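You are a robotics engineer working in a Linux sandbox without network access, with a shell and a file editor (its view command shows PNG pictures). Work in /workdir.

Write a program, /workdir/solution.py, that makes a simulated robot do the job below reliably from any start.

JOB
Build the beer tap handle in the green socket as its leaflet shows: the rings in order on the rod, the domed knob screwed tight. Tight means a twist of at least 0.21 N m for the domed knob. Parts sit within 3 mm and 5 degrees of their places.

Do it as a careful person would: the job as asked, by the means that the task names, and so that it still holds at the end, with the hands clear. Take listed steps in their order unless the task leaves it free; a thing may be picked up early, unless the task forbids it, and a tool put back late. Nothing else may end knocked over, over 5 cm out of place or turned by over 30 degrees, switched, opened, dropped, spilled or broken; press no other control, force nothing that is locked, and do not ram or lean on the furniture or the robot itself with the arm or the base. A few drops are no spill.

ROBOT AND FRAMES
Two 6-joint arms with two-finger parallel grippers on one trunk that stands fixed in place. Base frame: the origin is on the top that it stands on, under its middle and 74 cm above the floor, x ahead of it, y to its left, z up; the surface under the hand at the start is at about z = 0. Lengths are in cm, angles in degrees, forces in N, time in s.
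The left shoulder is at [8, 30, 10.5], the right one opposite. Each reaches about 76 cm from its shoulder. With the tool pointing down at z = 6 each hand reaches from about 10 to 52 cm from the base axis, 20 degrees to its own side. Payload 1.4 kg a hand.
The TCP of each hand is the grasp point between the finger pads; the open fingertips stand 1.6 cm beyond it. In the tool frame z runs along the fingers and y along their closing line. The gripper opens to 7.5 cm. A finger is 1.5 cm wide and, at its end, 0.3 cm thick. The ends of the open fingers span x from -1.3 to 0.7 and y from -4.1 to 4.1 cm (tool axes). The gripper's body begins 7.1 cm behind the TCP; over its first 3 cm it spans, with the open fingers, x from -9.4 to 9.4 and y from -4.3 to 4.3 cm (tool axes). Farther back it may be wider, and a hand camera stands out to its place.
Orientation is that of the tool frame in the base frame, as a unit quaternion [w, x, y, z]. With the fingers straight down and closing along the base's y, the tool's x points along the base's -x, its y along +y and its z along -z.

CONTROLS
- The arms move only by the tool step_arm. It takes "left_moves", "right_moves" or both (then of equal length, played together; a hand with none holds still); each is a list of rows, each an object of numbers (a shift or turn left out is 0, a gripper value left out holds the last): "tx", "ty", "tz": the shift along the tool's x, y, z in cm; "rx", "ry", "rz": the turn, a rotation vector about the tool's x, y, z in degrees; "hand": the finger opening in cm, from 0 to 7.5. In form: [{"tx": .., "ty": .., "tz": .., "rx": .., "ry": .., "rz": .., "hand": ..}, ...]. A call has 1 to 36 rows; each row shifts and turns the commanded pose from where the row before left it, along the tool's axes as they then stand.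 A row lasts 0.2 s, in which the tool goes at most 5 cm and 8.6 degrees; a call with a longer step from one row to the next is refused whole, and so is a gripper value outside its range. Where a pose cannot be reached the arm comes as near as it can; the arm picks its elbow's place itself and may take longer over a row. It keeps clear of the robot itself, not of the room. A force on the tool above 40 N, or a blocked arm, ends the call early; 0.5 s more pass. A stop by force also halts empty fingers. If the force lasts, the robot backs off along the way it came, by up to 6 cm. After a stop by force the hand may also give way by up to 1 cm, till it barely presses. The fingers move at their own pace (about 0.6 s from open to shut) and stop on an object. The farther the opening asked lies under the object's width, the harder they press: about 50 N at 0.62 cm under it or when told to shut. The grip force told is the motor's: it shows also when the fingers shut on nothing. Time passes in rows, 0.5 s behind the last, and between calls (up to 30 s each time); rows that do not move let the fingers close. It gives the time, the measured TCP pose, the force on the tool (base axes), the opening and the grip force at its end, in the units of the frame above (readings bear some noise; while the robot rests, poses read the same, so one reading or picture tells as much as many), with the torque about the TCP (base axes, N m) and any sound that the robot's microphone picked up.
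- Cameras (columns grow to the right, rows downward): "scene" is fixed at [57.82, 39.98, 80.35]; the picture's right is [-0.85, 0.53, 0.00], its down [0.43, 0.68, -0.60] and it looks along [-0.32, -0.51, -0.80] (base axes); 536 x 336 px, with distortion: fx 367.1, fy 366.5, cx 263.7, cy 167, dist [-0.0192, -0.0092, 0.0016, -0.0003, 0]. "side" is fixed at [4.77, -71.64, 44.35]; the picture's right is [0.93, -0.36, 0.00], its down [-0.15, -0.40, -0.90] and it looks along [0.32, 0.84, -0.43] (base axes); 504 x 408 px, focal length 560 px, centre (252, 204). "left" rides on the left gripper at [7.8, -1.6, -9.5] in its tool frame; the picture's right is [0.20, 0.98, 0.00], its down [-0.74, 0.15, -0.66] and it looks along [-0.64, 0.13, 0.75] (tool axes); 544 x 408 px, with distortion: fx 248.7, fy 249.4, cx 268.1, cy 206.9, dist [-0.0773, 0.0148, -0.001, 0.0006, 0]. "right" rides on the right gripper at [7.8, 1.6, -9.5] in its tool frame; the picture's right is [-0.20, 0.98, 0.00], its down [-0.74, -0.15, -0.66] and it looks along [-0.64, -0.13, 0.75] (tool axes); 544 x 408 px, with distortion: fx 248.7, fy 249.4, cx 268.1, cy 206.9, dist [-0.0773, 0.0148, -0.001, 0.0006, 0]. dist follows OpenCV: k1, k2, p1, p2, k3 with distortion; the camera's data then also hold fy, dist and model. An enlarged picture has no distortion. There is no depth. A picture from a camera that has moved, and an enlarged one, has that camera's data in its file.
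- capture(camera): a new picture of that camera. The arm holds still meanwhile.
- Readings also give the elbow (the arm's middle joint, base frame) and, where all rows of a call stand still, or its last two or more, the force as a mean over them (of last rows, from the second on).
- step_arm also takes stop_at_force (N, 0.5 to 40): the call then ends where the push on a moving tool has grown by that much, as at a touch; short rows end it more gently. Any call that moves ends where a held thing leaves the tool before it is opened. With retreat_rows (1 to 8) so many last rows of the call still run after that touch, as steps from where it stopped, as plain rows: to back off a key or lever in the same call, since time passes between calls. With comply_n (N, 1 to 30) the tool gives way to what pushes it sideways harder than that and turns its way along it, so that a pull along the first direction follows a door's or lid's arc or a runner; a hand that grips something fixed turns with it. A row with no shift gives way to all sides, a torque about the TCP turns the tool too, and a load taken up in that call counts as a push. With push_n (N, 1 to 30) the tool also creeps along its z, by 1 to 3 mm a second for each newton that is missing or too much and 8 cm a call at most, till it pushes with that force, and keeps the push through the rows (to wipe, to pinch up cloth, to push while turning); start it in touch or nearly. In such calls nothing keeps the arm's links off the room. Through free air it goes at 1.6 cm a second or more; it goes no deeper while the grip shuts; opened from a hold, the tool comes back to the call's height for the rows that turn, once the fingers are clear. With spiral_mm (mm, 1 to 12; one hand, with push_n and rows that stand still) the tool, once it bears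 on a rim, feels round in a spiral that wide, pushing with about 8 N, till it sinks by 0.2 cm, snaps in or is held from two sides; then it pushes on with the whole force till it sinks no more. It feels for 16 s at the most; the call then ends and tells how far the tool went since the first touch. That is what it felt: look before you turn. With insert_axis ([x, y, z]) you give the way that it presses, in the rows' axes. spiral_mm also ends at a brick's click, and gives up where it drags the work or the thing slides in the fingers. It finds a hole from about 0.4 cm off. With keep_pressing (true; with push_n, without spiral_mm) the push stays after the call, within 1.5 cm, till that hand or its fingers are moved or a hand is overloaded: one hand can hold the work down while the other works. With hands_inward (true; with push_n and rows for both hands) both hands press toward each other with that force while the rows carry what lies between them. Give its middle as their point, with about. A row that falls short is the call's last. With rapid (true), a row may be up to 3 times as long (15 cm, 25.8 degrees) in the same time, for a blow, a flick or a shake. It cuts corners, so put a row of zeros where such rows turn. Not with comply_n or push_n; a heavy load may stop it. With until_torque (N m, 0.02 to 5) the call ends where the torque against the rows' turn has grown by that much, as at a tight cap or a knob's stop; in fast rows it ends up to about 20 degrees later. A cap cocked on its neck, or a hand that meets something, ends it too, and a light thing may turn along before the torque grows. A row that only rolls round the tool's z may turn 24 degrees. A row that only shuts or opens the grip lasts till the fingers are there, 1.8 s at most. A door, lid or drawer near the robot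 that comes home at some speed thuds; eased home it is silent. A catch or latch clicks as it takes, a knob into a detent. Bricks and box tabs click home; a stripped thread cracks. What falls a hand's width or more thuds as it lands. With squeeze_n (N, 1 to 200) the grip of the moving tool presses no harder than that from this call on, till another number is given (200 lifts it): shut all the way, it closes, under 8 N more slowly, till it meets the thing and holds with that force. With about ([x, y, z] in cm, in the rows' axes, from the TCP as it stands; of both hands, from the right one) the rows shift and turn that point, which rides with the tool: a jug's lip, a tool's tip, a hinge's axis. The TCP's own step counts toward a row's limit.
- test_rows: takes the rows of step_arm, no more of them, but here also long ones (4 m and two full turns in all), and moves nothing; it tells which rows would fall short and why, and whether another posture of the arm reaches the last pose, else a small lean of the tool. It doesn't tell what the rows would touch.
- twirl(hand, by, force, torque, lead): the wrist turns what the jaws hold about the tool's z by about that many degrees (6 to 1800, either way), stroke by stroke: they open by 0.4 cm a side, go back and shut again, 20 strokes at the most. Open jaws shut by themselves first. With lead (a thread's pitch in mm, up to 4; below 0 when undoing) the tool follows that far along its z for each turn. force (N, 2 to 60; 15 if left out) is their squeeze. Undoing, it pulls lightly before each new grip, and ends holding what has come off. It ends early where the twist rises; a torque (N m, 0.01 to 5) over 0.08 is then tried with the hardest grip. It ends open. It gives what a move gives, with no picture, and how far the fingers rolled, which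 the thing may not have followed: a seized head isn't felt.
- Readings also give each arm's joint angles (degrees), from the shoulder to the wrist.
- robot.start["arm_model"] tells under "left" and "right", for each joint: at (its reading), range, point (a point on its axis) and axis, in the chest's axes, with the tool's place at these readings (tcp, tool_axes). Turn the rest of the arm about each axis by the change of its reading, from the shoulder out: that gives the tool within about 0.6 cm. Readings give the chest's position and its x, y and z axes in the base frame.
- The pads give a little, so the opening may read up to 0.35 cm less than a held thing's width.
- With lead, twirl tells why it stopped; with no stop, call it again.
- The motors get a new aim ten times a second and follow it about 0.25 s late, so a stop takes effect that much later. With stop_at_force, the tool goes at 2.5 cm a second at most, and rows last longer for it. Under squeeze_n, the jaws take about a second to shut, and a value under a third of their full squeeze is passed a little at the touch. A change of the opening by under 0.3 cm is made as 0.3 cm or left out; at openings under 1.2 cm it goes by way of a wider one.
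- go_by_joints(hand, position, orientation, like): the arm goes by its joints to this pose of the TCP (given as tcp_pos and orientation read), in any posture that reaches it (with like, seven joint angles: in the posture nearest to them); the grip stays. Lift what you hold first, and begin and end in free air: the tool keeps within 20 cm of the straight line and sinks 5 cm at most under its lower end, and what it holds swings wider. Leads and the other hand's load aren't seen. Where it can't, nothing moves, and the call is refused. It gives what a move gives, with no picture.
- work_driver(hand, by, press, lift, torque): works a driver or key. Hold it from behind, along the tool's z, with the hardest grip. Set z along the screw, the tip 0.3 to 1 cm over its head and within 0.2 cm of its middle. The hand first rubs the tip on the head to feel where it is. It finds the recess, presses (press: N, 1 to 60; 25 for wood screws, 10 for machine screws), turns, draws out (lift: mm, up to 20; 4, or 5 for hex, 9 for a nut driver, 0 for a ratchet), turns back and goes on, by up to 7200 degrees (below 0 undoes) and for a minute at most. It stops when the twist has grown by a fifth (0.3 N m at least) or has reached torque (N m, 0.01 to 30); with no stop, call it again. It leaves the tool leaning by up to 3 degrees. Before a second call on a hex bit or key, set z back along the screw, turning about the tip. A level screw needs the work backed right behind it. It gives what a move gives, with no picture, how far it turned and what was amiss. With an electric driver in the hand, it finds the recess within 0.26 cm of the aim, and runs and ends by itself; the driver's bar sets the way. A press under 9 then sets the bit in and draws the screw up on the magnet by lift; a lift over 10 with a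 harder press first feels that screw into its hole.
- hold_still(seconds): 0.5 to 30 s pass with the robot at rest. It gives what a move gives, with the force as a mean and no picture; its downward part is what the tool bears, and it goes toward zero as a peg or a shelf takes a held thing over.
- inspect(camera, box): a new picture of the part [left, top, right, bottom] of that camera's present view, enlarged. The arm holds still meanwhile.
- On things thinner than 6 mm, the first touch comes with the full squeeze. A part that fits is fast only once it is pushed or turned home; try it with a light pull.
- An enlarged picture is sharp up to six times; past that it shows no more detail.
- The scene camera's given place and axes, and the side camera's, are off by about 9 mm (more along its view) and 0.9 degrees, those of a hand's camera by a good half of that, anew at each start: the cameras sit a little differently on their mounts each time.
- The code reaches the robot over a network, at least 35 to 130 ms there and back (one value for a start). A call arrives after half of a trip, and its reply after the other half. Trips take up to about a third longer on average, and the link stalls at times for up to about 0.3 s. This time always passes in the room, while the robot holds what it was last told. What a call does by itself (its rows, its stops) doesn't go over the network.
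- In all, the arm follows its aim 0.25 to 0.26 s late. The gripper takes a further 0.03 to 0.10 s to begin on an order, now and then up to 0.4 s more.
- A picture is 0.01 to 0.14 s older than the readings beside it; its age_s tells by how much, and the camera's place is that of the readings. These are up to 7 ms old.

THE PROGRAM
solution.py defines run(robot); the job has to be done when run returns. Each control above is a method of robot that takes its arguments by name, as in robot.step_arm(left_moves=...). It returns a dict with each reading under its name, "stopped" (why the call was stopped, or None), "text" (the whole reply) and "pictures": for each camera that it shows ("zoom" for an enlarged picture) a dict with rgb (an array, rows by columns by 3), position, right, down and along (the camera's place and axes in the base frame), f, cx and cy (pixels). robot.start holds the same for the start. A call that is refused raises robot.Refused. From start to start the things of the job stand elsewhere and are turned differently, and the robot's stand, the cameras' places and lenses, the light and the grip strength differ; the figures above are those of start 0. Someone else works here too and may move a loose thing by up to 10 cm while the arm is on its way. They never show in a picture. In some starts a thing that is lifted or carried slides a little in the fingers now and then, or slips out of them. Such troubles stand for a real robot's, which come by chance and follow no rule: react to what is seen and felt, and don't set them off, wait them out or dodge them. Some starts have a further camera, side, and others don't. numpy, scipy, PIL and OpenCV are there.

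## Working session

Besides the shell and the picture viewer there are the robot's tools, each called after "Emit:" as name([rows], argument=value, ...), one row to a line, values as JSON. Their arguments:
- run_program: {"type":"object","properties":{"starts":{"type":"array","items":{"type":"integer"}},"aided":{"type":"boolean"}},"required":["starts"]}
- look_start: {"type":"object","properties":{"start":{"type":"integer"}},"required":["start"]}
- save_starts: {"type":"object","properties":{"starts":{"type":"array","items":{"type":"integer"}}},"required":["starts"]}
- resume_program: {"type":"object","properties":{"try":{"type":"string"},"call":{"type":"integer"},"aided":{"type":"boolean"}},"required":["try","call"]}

Start 0 reads:
time: 0.0
left_tcp_pos: [39.66, 29.5, 12.95]
left_orientation: [-0.004, 0.0, 1.0, -0.004]
left_wrist_force: [0.1, -0.2, 0.4]
left_torque: [0.0, 0.02, 0.02]
left_gripper_width: 7.49
left_finger_force: 0.1
left_joint angles: [0.6, 25.1, 0.0, 73.0, 82.5, 89.6, 0.6]
left_elbow: [19.21, 29.88, 34.4]
right_tcp_pos: [39.61, -29.53, 12.77]
right_orientation: [-0.005, 0.001, 1.0, 0.004]
right_wrist_force: [-1.0, 0.0, 0.3]
right_torque: [-0.01, 0.0, 0.01]
right_gripper_width: 7.49
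right_finger_force: 0.0
right_joint angles: [0.5, 25.0, 0.0, 73.6, 82.0, 89.6, 0.6]
right_elbow: [19.11, -29.89, 34.4]
chest position: [0.01, -0.0, 10.5]
chest axes: [[1.0, 0.0, 0.0], [0.0, 1.0, 0.0], [0.0, 0.0, 1.0]]
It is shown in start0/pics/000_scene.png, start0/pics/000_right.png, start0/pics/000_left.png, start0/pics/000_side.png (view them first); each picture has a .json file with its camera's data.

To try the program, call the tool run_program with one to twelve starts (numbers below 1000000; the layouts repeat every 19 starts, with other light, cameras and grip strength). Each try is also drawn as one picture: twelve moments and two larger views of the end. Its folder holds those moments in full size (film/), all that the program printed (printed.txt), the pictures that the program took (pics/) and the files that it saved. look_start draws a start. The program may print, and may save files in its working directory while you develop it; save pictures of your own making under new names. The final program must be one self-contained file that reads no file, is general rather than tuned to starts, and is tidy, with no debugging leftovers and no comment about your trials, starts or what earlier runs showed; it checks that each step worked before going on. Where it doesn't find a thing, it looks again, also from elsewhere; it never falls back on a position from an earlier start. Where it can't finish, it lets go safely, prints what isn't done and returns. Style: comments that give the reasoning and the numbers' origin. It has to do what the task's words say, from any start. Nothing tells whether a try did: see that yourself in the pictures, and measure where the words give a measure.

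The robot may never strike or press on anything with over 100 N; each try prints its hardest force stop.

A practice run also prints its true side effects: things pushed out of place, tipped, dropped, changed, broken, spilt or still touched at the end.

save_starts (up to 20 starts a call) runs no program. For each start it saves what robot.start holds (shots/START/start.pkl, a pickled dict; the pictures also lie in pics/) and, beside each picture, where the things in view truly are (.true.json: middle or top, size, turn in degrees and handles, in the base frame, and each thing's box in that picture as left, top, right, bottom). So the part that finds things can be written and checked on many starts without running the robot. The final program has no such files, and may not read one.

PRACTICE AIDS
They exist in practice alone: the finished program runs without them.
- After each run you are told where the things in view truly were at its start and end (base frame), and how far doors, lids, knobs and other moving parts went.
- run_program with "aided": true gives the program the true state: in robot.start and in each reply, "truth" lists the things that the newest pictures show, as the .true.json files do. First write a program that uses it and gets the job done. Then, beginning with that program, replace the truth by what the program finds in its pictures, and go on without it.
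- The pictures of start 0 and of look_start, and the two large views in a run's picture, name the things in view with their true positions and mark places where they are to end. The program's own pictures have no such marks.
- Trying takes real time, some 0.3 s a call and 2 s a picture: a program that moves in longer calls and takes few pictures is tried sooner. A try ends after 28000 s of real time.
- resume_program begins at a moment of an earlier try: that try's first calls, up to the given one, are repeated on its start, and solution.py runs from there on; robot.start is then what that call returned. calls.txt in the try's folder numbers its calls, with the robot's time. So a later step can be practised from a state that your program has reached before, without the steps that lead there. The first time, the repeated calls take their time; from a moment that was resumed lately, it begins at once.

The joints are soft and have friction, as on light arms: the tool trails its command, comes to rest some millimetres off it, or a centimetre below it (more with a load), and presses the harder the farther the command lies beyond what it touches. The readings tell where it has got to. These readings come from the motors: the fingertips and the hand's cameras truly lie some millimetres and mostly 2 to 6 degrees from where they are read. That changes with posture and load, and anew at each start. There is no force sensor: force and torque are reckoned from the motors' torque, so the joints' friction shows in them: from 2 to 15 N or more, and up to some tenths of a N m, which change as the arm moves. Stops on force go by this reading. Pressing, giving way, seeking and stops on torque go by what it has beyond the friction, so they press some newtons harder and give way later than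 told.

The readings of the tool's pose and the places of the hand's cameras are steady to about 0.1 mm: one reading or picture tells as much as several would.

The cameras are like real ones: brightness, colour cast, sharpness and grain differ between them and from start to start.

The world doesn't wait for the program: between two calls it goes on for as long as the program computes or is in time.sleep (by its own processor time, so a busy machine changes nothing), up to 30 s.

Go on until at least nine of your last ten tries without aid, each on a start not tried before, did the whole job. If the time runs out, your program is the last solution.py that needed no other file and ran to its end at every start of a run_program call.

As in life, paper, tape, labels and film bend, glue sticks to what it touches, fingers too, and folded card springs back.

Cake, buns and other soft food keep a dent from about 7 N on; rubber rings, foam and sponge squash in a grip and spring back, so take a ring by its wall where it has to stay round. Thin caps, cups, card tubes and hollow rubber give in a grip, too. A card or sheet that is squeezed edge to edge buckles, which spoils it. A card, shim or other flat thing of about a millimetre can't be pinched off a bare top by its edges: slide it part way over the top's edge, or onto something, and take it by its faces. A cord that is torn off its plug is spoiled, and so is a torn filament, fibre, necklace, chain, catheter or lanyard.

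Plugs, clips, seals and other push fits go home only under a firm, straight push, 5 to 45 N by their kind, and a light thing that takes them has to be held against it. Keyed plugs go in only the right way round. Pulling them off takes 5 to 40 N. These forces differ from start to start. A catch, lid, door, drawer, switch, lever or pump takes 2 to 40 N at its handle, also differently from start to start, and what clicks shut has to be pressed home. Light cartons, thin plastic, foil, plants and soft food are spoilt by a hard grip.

```bash
cd /workdir; ls -laR . | head -50; cat start0/pics/*.json; nproc; free -g; python3 -c "import cv2, scipy, numpy; print(cv2.__version__, scipy.__version__, numpy.__version__)"
```

```text
.:
total 16
drwxr-xr-x  4 agent agent 4096 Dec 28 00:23 .
drwxr-xr-x 22 root  root  4096 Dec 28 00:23 ..
drwxr-xr-x  2 agent agent 4096 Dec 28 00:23 pics
drwxr-xr-x  3 agent agent 4096 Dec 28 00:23 start0

./pics:
total 8
drwxr-xr-x 2 agent agent 4096 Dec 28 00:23 .
drwxr-xr-x 4 agent agent 4096 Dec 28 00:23 ..

./start0:
total 12
drwxr-xr-x 3 agent agent 4096 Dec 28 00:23 .
drwxr-xr-x 4 agent agent 4096 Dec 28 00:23 ..
drwxr-xr-x 2 agent agent 4096 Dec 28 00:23 pics

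./start0/pics:
total 1220
drwxr-xr-x 2 agent agent   4096 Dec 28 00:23 .
drwxr-xr-x 3 agent agent   4096 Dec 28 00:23 ..
-rw-r--r-- 1 agent agent    271 Jan  1  1970 000_left.json
-rw-r--r-- 1 agent agent 283710 Jan  1  1970 000_left.png
-rw-r--r-- 1 agent agent    275 Jan  1  1970 000_right.json
-rw-r--r-- 1 agent agent 337306 Jan  1  1970 000_right.png
-rw-r--r-- 1 agent agent    272 Jan  1  1970 000_scene.json
-rw-r--r-- 1 agent agent 304400 Jan  1  1970 000_scene.png
-rw-r--r-- 1 agent agent    193 Jan  1  1970 000_side.json
-rw-r--r-- 1 agent agent 289483 Jan  1  1970 000_side.png
{"position": [32.01, 27.98, 22.51], "right": [-0.204, 0.979, -0.0047], "down": [0.7439, 0.1582, 0.6494], "along": [0.6365, 0.129, -0.7605], "f": 248.7, "cx": 268.1, "cy": 206.9, "fy": 249.4, "dist": [-0.0773, 0.0148, -0.001, 0.0006, 0], "model": "radial", "age_s": 0.038}{"position": [31.89, -28.03, 22.27], "right": [0.2036, 0.9791, 0.0049], "down": [0.7446, -0.1581, 0.6485], "along": [0.6357, -0.1284, -0.7612], "f": 248.7, "cx": 268.1, "cy": 206.9, "fy": 249.4, "dist": [-0.0773, 0.0148, -0.001, 0.0006, 0], "model": "radial", "age_s": 0.046}{"position": [57.82, 39.98, 80.35], "right": [-0.8467, 0.532, 0.0], "down": [0.4265, 0.6788, -0.5977], "along": [-0.318, -0.5061, -0.8017], "f": 367.1, "cx": 263.7, "cy": 167.0, "fy": 366.5, "dist": [-0.0192, -0.0092, 0.0016, -0.0003, 0], "model": "radial", "age_s": 0.05}{"position": [4.77, -71.64, 44.35], "right": [0.9332, -0.3593, 0.0], "down": [-0.1545, -0.4013, -0.9028], "along": [0.3244, 0.8426, -0.43], "f": 560.5, "cx": 252.0, "cy": 204.0, "age_s": 0.039}2
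               total        used        free      shared  buff/cache   available
Mem:               3           0           3           0           0           3
Swap:              0           0           0
4.12.0 1.16.1 2.3.5
```

View /workdir/start0/pics/000_scene.png

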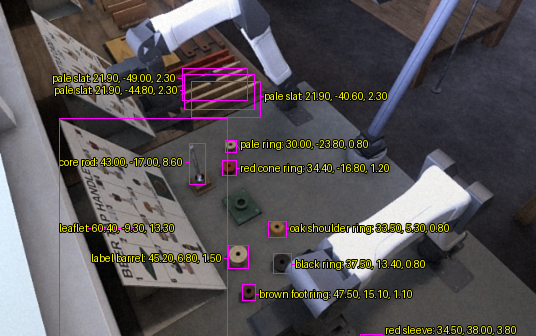

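View /workdir/start0/pics/000_right.png

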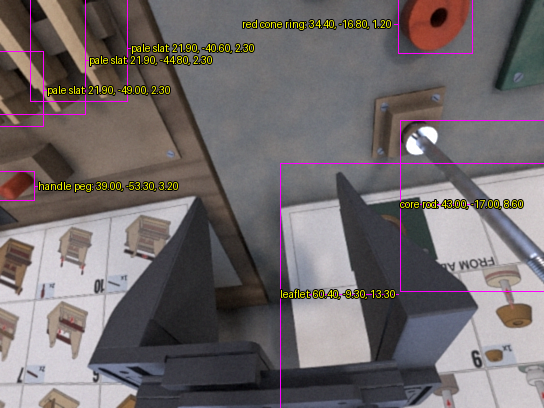

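View /workdir/start0/pics/000_left.png

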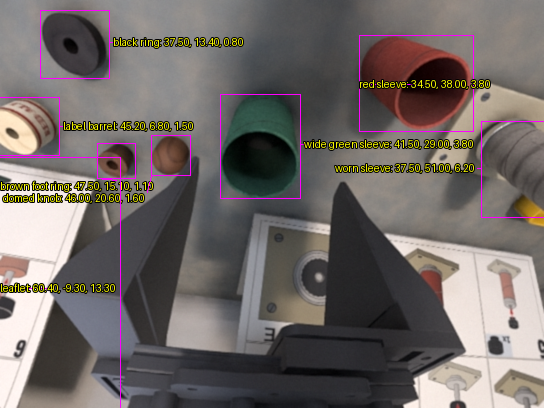

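View /workdir/start0/pics/000_side.png

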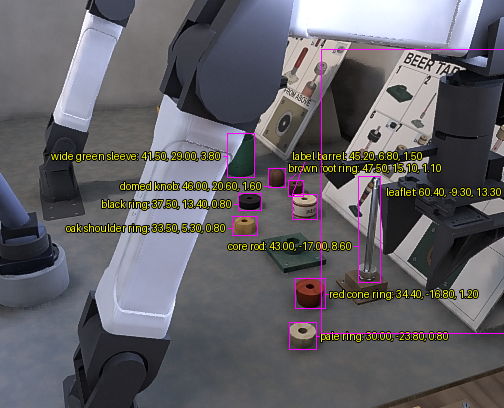

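Emit:
save_starts(starts=[0,1,2,3,4,5,6,7,8,9,10,11,12,13,14,15,16,17,18])

```text
shots/0: start.pkl, pics/000_scene.true.json, pics/000_right.true.json, pics/000_left.true.json, pics/000_side.true.json
shots/1: start.pkl, pics/000_scene.true.json, pics/000_right.true.json, pics/000_left.true.json, pics/000_side.true.json
shots/2: start.pkl, pics/000_scene.true.json, pics/000_right.true.json, pics/000_left.true.json, pics/000_side.true.json
shots/3: start.pkl, pics/000_scene.true.json, pics/000_right.true.json, pics/000_left.true.json, pics/000_side.true.json
shots/4: start.pkl, pics/000_scene.true.json, pics/000_right.true.json, pics/000_left.true.json, pics/000_side.true.json
shots/5: start.pkl, pics/000_scene.true.json, pics/000_right.true.json, pics/000_left.true.json, pics/000_side.true.json
shots/6: start.pkl, pics/000_scene.true.json, pics/000_right.true.json, pics/000_left.true.json, pics/000_side.true.json
shots/7: start.pkl, pics/000_scene.true.json, pics/000_right.true.json, pics/000_left.true.json, pics/000_side.true.json
shots/8: start.pkl, pics/000_scene.true.json, pics/000_right.true.json, pics/000_left.true.json, pics/000_side.true.json
shots/9: start.pkl, pics/000_scene.true.json, pics/000_right.true.json, pics/000_left.true.json, pics/000_side.true.json
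shots/10: start.pkl, pics/000_scene.true.json, pics/000_right.true.json, pics/000_left.true.json, pics/000_side.true.json
shots/11: start.pkl, pics/000_scene.true.json, pics/000_right.true.json, pics/000_left.true.json, pics/000_side.true.json
shots/12: start.pkl, pics/000_scene.true.json, pics/000_right.true.json, pics/000_left.true.json, pics/000_side.true.json
shots/13: start.pkl, pics/000_scene.true.json, pics/000_right.true.json, pics/000_left.true.json, pics/000_side.true.json
shots/14: start.pkl, pics/000_scene.true.json, pics/000_right.true.json, pics/000_left.true.json, pics/000_side.true.json
shots/15: start.pkl, pics/000_scene.true.json, pics/000_right.true.json, pics/000_left.true.json, pics/000_side.true.json
start 16: the simulator could not run this start; take another
shots/17: start.pkl, pics/000_scene.true.json, pics/000_right.true.json, pics/000_left.true.json, pics/000_side.true.json
shots/18: start.pkl, pics/000_scene.true.json, pics/000_right.true.json, pics/000_left.true.json, pics/000_side.true.json
```

```bash
cd /workdir; ls -R shots/0 shots/1; python3 -c "
import pickle
d=pickle.load(open('shots/0/start.pkl','rb'))
for k,v in d.items():
    if k=='pictures':
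        for c,p in v.items(): print(c,{a:(b.shape if a=='rgb' else b) for a,b in p.items()})
    else: print(k,':',v)
"; for c in scene left right side; do echo $c; cat shots/0/pics/000_$c.true.json; echo; done
```

```text
shots/0:
pics
start.pkl

shots/0/pics:
000_left.json
000_left.png
000_left.true.json
000_right.json
000_right.png
000_right.true.json
000_scene.json
000_scene.png
000_scene.true.json
000_side.json
000_side.png
000_side.true.json

shots/1:
pics
start.pkl

shots/1/pics:
000_left.json
000_left.png
000_left.true.json
000_right.json
000_right.png
000_right.true.json
000_scene.json
000_scene.png
000_scene.true.json
000_side.json
000_side.png
000_side.true.json
stopped : None
text : time: 0.0
left_tcp_pos: [39.66, 29.5, 12.95]
left_orientation: [-0.004, 0.0, 1.0, -0.004]
left_wrist_force: [0.1, -0.2, 0.4]
left_torque: [0.0, 0.02, 0.02]
left_gripper_width: 7.49
left_finger_force: 0.1
left_joint angles: [0.6, 25.1, 0.0, 73.0, 82.5, 89.6, 0.6]
left_elbow: [19.21, 29.88, 34.4]
right_tcp_pos: [39.61, -29.53, 12.77]
right_orientation: [-0.005, 0.001, 1.0, 0.004]
right_wrist_force: [-1.0, 0.0, 0.3]
right_torque: [-0.01, 0.0, 0.01]
right_gripper_width: 7.49
right_finger_force: 0.0
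right_joint angles: [0.5, 25.0, 0.0, 73.6, 82.0, 89.6, 0.6]
right_elbow: [19.11, -29.89, 34.4]
chest position: [0.01, -0.0, 10.5]
chest axes: [[1.0, 0.0, 0.0], [0.0, 1.0, 0.0], [0.0, 0.0, 1.0]]
time : 0.0
left_tcp_pos : [39.66, 29.5, 12.95]
left_orientation : [-0.004, 0.0, 1.0, -0.004]
left_wrist_force : [0.1, -0.2, 0.4]
left_torque : [0.0, 0.02, 0.02]
left_gripper_width : 7.49
left_finger_force : 0.1
left_joint angles : [0.6, 25.1, 0.0, 73.0, 82.5, 89.6, 0.6]
left_elbow : [19.21, 29.88, 34.4]
right_tcp_pos : [39.61, -29.53, 12.77]
right_orientation : [-0.005, 0.001, 1.0, 0.004]
right_wrist_force : [-1.0, 0.0, 0.3]
right_torque : [-0.01, 0.0, 0.01]
right_gripper_width : 7.49
right_finger_force : 0.0
right_joint angles : [0.5, 25.0, 0.0, 73.6, 82.0, 89.6, 0.6]
right_elbow : [19.11, -29.89, 34.4]
chest position : [0.01, -0.0, 10.5]
chest axes : [[1.0, 0.0, 0.0], [0.0, 1.0, 0.0], [0.0, 0.0, 1.0]]
scene {'position': array([57.82, 39.98, 80.35]), 'right': array([-0.8467,  0.532 ,  0.    ]), 'down': array([ 0.4265,  0.6788, -0.5977]), 'along': array([-0.318 , -0.5061, -0.8017]), 'f': 367.1, 'cx': 263.7, 'cy': 167.0, 'fy': 366.5, 'dist': array([-0.0192, -0.0092,  0.0016, -0.0003,  0.    ]), 'model': 'radial', 'age_s': 0.05, 'rgb': (336, 536, 3)}
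right {'position': array([ 31.89, -28.03,  22.27]), 'right': array([0.2036, 0.9791, 0.0049]), 'down': array([ 0.7446, -0.1581,  0.6485]), 'along': array([ 0.6357, -0.1284, -0.7612]), 'f': 248.7, 'cx': 268.1, 'cy': 206.9, 'fy': 249.4, 'dist': array([-0.0773,  0.0148, -0.001 ,  0.0006,  0.    ]), 'model': 'radial', 'age_s': 0.046, 'rgb': (408, 544, 3)}
left {'position': array([32.01, 27.98, 22.51]), 'right': array([-0.204 ,  0.979 , -0.0047]), 'down': array([0.7439, 0.1582, 0.6494]), 'along': array([ 0.6365,  0.129 , -0.7605]), 'f': 248.7, 'cx': 268.1, 'cy': 206.9, 'fy': 249.4, 'dist': array([-0.0773,  0.0148, -0.001 ,  0.0006,  0.    ]), 'model': 'radial', 'age_s': 0.038, 'rgb': (408, 544, 3)}
side {'position': array([  4.77, -71.64,  44.35]), 'right': array([ 0.9332, -0.3593,  0.    ]), 'down': array([-0.1545, -0.4013, -0.9028]), 'along': array([ 0.3244,  0.8426, -0.43  ]), 'f': 560.5, 'cx': 252.0, 'cy': 204.0, 'age_s': 0.039, 'rgb': (408, 504, 3)}
arm_model : {'left': {'at': [0.57, 25.06, 0.01, 72.97, 82.47, 89.58, 0.57], 'range': [[-148.0, 173.0], [-88.0, 118.0], [0.0, 0.0], [2.0, 175.0], [-88.0, 88.0], [2.0, 178.0], [-118.0, 118.0]], 'point': [[6.0, 30.0, -4.09], [8.0, 29.98, 0.0], [8.0, 29.98, 0.0], [19.18, 29.87, 23.92], [44.28, 29.61, 26.44], [48.16, 29.58, 19.0], [44.18, 29.59, 15.51]], 'axis': [[0.0, 0.0, -1.0], [0.01, 1.0, 0.0], [0.0, 0.0, 0.0], [0.01, 1.0, 0.0], [0.01, 1.0, 0.0], [0.9999, -0.01, -0.0087], [0.0088, 0.0072, 0.9999]], 'slides': [False, False, False, False, False, False, False], 'tcp': [39.67, 29.5, 2.45], 'tool_axes': [[-1.0, 0.0, 0.0088], [0.0, 1.0, -0.0072], [-0.0088, -0.0072, -0.9999]]}, 'right': {'at': [0.54, 24.96, 0.0, 73.56, 82.05, 89.62, 0.62], 'range': [[-148.0, 173.0], [-88.0, 118.0], [0.0, 0.0], [2.0, 175.0], [-88.0, 88.0], [2.0, 178.0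], [-118.0, 118.0]], 'point': [[6.0, -30.0, -4.09], [8.0, -29.98, 0.0], [8.0, -29.98, 0.0], [19.14, -29.87, 23.94], [44.26, -29.64, 26.24], [48.13, -29.6, 18.8], [44.15, -29.62, 15.31]], 'axis': [[0.0, 0.0, 1.0], [-0.0094, 1.0, 0.0], [0.0, 0.0, 0.0], [-0.0094, 1.0, 0.0], [-0.0094, 1.0, 0.0], [-0.9999, -0.0094, 0.0099], [-0.01, 0.0065, -0.9999]], 'slides': [False, False, False, False, False, False, False], 'tcp': [39.62, -29.53, 2.26], 'tool_axes': [[-1.0, 0.0015, 0.01], [0.0016, 1.0, 0.0065], [-0.01, 0.0065, -0.9999]]}}
scene
{"time_s": 0.0, "things": [{"name": "core rod", "centre": [43.0, -17.0, 8.6], "size": [2.5, 2.5, 16.4], "yaw": -70.0, "tilt": 0, "foot_top_z": [0.4, 16.8], "box": [189, 143, 205, 184]}, {"name": "brown foot ring", "centre": [47.5, 15.1, 1.1], "size": [2.9, 2.9, 2.2], "yaw": -168.0, "tilt": 0, "foot_top_z": [0.0, 2.2], "box": [242, 284, 255, 300]}, {"name": "pale ring", "centre": [30.0, -23.8, 0.8], "size": [3.2, 3.2, 1.6], "yaw": 115.0, "tilt": 0, "foot_top_z": [0.0, 1.6], "box": [225, 140, 236, 152]}, {"name": "red cone ring", "centre": [34.4, -16.8, 1.2], "size": [3.9, 3.9, 2.4], "yaw": 39.0, "tilt": 0, "foot_top_z": [0.0, 2.4], "box": [222, 160, 236, 175]}, {"name": "black ring", "centre": [37.5, 13.4, 0.8], "size": [4.2, 4.2, 1.5], "yaw": 108.0, "tilt": 0, "foot_top_z": [0.0, 1.5], "box": [273, 253, 291, 273]}, {"name": "label barrel", "centre": [45.2, 6.8, 1.5], "size": [4.2, 4.2, 3.0], "yaw": 135.0, "tilt": 0, "foot_top_z": [0.0, 3.0], "box": [228, 245, 248, 268]}, {"name": "oak shoulder ring", "centre": [33.5, 5.3, 0.8], "size": [4.2, 4.2, 1.6], "yaw": -136.0, "tilt": 0, "foot_top_z": [0.0, 1.6], "box": [268, 221, 286, 237]}, {"name": "domed knob", "centre": [46.0, 20.6, 1.6], "size": [3.2, 3.2, 3.2], "yaw": -18.0, "tilt": 0, "foot_top_z": [0.0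, 3.2]}, {"name": "wide green sleeve", "centre": [41.5, 29.0, 3.8], "size": [5.6, 5.6, 7.5], "yaw": 90.0, "tilt": 0, "foot_top_z": [0.0, 7.5]}, {"name": "red sleeve", "centre": [34.5, 38.0, 3.8], "size": [4.3, 4.3, 7.5], "yaw": 90.0, "tilt": 0, "foot_top_z": [0.0, 7.5], "box": [360, 334, 381, 341]}, {"name": "worn sleeve", "centre": [37.5, 51.0, 6.2], "size": [4.3, 4.3, 7.5], "yaw": 90.0, "tilt": 0, "foot_top_z": [2.4, 9.9]}, {"name": "pale slat", "centre": [21.9, -40.6, 2.3], "size": [24.8, 1.2, 2.6], "yaw": 0.0, "tilt": 0, "foot_top_z": [1.0, 3.6], "box": [191, 81, 260, 117]}, {"name": "handle peg", "centre": [39.0, -53.3, 3.2], "size": [1.5, 1.5, 5.2], "yaw": -90.0, "tilt": 0, "foot_top_z": [0.6, 5.8]}, {"name": "pale slat", "centre": [21.9, -44.8, 2.3], "size": [24.8, 1.2, 2.6], "yaw": 0.0, "tilt": 0, "foot_top_z": [1.0, 3.6], "box": [184, 74, 254, 109]}, {"name": "pale slat", "centre": [21.9, -49.0, 2.3], "size": [24.8, 1.2, 2.6], "yaw": 0.0, "tilt": 0, "foot_top_z": [1.0, 3.6], "box": [182, 68, 247, 100]}, {"name": "leaflet", "centre": [60.4, -9.3, 13.3], "size": [42.0, 19.3, 26.5], "yaw": -91.0, "tilt": 0, "foot_top_z": [0.0, 26.5], "box": [59, 118, 227, 339]}]}
left
{"time_s": 0.0, "things": [{"name": "core rod", "centre": [43.0, -17.0, 8.6], "size": [2.5, 2.5, 16.4], "yaw": -70.0, "tilt": 0, "foot_top_z": [0.4, 16.8]}, {"name": "brown foot ring", "centre": [47.5, 15.1, 1.1], "size": [2.9, 2.9, 2.2], "yaw": -168.0, "tilt": 0, "foot_top_z": [0.0, 2.2], "box": [97, 143, 135, 178]}, {"name": "pale ring", "centre": [30.0, -23.8, 0.8], "size": [3.2, 3.2, 1.6], "yaw": 115.0, "tilt": 0, "foot_top_z": [0.0, 1.6]}, {"name": "red cone ring", "centre": [34.4, -16.8, 1.2], "size": [3.9, 3.9, 2.4], "yaw": 39.0, "tilt": 0, "foot_top_z": [0.0, 2.4]}, {"name": "black ring", "centre":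 [37.5, 13.4, 0.8], "size": [4.2, 4.2, 1.5], "yaw": 108.0, "tilt": 0, "foot_top_z": [0.0, 1.5], "box": [40, 10, 109, 78]}, {"name": "label barrel", "centre": [45.2, 6.8, 1.5], "size": [4.2, 4.2, 3.0], "yaw": 135.0, "tilt": 0, "foot_top_z": [0.0, 3.0], "box": [-12, 97, 59, 155]}, {"name": "oak shoulder ring", "centre": [33.5, 5.3, 0.8], "size": [4.2, 4.2, 1.6], "yaw": -136.0, "tilt": 0, "foot_top_z": [0.0, 1.6]}, {"name": "domed knob", "centre": [46.0, 20.6, 1.6], "size": [3.2, 3.2, 3.2], "yaw": -18.0, "tilt": 0, "foot_top_z": [0.0, 3.2], "box": [151, 135, 190, 175]}, {"name": "wide green sleeve", "centre": [41.5, 29.0, 3.8], "size": [5.6, 5.6, 7.5], "yaw": 90.0, "tilt": 0, "foot_top_z": [0.0, 7.5], "box": [220, 94, 300, 198]}, {"name": "red sleeve", "centre": [34.5, 38.0, 3.8], "size": [4.3, 4.3, 7.5], "yaw": 90.0, "tilt": 0, "foot_top_z": [0.0, 7.5], "box": [359, 35, 473, 131]}, {"name": "worn sleeve", "centre": [37.5, 51.0, 6.2], "size": [4.3, 4.3, 7.5], "yaw": 90.0, "tilt": 0, "foot_top_z": [2.4, 9.9], "box": [481, 121, 550, 217]}, {"name": "pale slat", "centre": [21.9, -40.6, 2.3], "size": [24.8, 1.2, 2.6], "yaw": 0.0, "tilt": 0, "foot_top_z": [1.0, 3.6]}, {"name": "handle peg", "centre": [39.0, -53.3, 3.2], "size": [1.5, 1.5, 5.2], "yaw": -90.0, "tilt": 0, "foot_top_z": [0.6, 5.8]}, {"name": "pale slat", "centre": [21.9, -44.8, 2.3], "size": [24.8, 1.2, 2.6], "yaw": 0.0, "tilt": 0, "foot_top_z": [1.0, 3.6]}, {"name": "pale slat", "centre": [21.9, -49.0, 2.3], "size": [24.8, 1.2, 2.6], "yaw": 0.0, "tilt": 0, "foot_top_z": [1.0, 3.6]}, {"name": "leaflet", "centre": [60.4, -9.3, 13.3], "size": [42.0, 19.3, 26.5], "yaw": -91.0, "tilt": 0, "foot_top_z": [0.0, 26.5], "box": [-12, 157, 120, 420]}]}
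right
{"time_s": 0.0, "things": [{"name": "core rod", "centre": [43.0, -17.0, 8.6], "size": [2.5, 2.5, 16.4], "yaw": -70.0, "tilt": 0, "foot_top_z": [0.4, 16.8], "box": [400, 120, 549, 291]}, {"name": "brown foot ring", "centre": [47.5, 15.1, 1.1], "size": [2.9, 2.9, 2.2], "yaw": -168.0, "tilt": 0, "foot_top_z": [0.0, 2.2]}, {"name": "pale ring", "centre": [30.0, -23.8, 0.8], "size": [3.2, 3.2, 1.6], "yaw": 115.0, "tilt": 0, "foot_top_z": [0.0, 1.6]}, {"name": "red cone ring", "centre": [34.4, -16.8, 1.2], "size": [3.9, 3.9, 2.4], "yaw": 39.0, "tilt": 0, "foot_top_z": [0.0, 2.4], "box": [398, -9, 472, 53]}, {"name": "black ring", "centre": [37.5, 13.4, 0.8], "size": [4.2, 4.2, 1.5], "yaw": 108.0, "tilt": 0, "foot_top_z": [0.0, 1.5]}, {"name": "label barrel", "centre": [45.2, 6.8, 1.5], "size": [4.2, 4.2, 3.0], "yaw": 135.0, "tilt": 0, "foot_top_z": [0.0, 3.0]}, {"name": "oak shoulder ring", "centre": [33.5, 5.3, 0.8], "size": [4.2, 4.2, 1.6], "yaw": -136.0, "tilt": 0, "foot_top_z": [0.0, 1.6]}, {"name": "domed knob", "centre": [46.0, 20.6, 1.6], "size": [3.2, 3.2, 3.2], "yaw": -18.0, "tilt": 0, "foot_top_z": [0.0, 3.2]}, {"name": "wide green sleeve", "centre": [41.5, 29.0, 3.8], "size": [5.6, 5.6, 7.5], "yaw": 90.0, "tilt": 0, "foot_top_z": [0.0, 7.5]}, {"name": "red sleeve", "centre": [34.5, 38.0, 3.8], "size": [4.3, 4.3, 7.5], "yaw": 90.0, "tilt": 0, "foot_top_z": [0.0, 7.5]}, {"name": "worn sleeve", "centre": [37.5, 51.0, 6.2], "size": [4.3, 4.3, 7.5], "yaw": 90.0, "tilt": 0, "foot_top_z": [2.4, 9.9]}, {"name": "pale slat", "centre": [21.9, -40.6, 2.3], "size": [24.8, 1.2, 2.6], "yaw": 0.0, "tilt": 0, "foot_top_z": [1.0, 3.6], "box": [30, -8, 127, 101]}, {"name": "handle peg", "centre": [39.0, -53.3, 3.2], "size": [1.5, 1.5, 5.2], "yaw": -90.0, "tilt": 0, "foot_top_z":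 [0.6, 5.8], "box": [-2, 171, 34, 200]}, {"name": "pale slat", "centre": [21.9, -44.8, 2.3], "size": [24.8, 1.2, 2.6], "yaw": 0.0, "tilt": 0, "foot_top_z": [1.0, 3.6], "box": [-11, -6, 85, 114]}, {"name": "pale slat", "centre": [21.9, -49.0, 2.3], "size": [24.8, 1.2, 2.6], "yaw": 0.0, "tilt": 0, "foot_top_z": [1.0, 3.6], "box": [-12, 51, 43, 126]}, {"name": "leaflet", "centre": [60.4, -9.3, 13.3], "size": [42.0, 19.3, 26.5], "yaw": -91.0, "tilt": 0, "foot_top_z": [0.0, 26.5], "box": [280, 163, 550, 425]}]}
side
{"time_s": 0.0, "things": [{"name": "core rod", "centre": [43.0, -17.0, 8.6], "size": [2.5, 2.5, 16.4], "yaw": -70.0, "tilt": 0, "foot_top_z": [0.4, 16.8], "box": [358, 176, 380, 282]}, {"name": "brown foot ring", "centre": [47.5, 15.1, 1.1], "size": [2.9, 2.9, 2.2], "yaw": -168.0, "tilt": 0, "foot_top_z": [0.0, 2.2], "box": [288, 180, 303, 196]}, {"name": "pale ring", "centre": [30.0, -23.8, 0.8], "size": [3.2, 3.2, 1.6], "yaw": 115.0, "tilt": 0, "foot_top_z": [0.0, 1.6], "box": [289, 322, 316, 349]}, {"name": "red cone ring", "centre": [34.4, -16.8, 1.2], "size": [3.9, 3.9, 2.4], "yaw": 39.0, "tilt": 0, "foot_top_z": [0.0, 2.4], "box": [295, 278, 325, 308]}, {"name": "black ring", "centre": [37.5, 13.4, 0.8], "size": [4.2, 4.2, 1.5], "yaw": 108.0, "tilt": 0, "foot_top_z": [0.0, 1.5], "box": [238, 193, 261, 210]}, {"name": "label barrel", "centre": [45.2, 6.8, 1.5], "size": [4.2, 4.2, 3.0], "yaw": 135.0, "tilt": 0, "foot_top_z": [0.0, 3.0], "box": [292, 194, 317, 219]}, {"name": "oak shoulder ring", "centre": [33.5, 5.3, 0.8], "size": [4.2, 4.2, 1.6], "yaw": -136.0, "tilt": 0, "foot_top_z": [0.0, 1.6], "box": [232, 216, 257, 235]}, {"name": "domed knob", "centre": [46.0, 20.6, 1.6], "size": [3.2, 3.2, 3.2], "yaw": -18.0, "tilt": 0, "foot_top_z": [0.0, 3.2], "box":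 [268, 168, 285, 187]}, {"name": "wide green sleeve", "centre": [41.5, 29.0, 3.8], "size": [5.6, 5.6, 7.5], "yaw": 90.0, "tilt": 0, "foot_top_z": [0.0, 7.5], "box": [227, 133, 254, 177]}, {"name": "red sleeve", "centre": [34.5, 38.0, 3.8], "size": [4.3, 4.3, 7.5], "yaw": 90.0, "tilt": 0, "foot_top_z": [0.0, 7.5]}, {"name": "worn sleeve", "centre": [37.5, 51.0, 6.2], "size": [4.3, 4.3, 7.5], "yaw": 90.0, "tilt": 0, "foot_top_z": [2.4, 9.9]}, {"name": "pale slat", "centre": [21.9, -40.6, 2.3], "size": [24.8, 1.2, 2.6], "yaw": 0.0, "tilt": 0, "foot_top_z": [1.0, 3.6]}, {"name": "handle peg", "centre": [39.0, -53.3, 3.2], "size": [1.5, 1.5, 5.2], "yaw": -90.0, "tilt": 0, "foot_top_z": [0.6, 5.8]}, {"name": "pale slat", "centre": [21.9, -44.8, 2.3], "size": [24.8, 1.2, 2.6], "yaw": 0.0, "tilt": 0, "foot_top_z": [1.0, 3.6]}, {"name": "pale slat", "centre": [21.9, -49.0, 2.3], "size": [24.8, 1.2, 2.6], "yaw": 0.0, "tilt": 0, "foot_top_z": [1.0, 3.6]}, {"name": "leaflet", "centre": [60.4, -9.3, 13.3], "size": [42.0, 19.3, 26.5], "yaw": -91.0, "tilt": 0, "foot_top_z": [0.0, 26.5], "box": [321, 49, 504, 333]}]}
```

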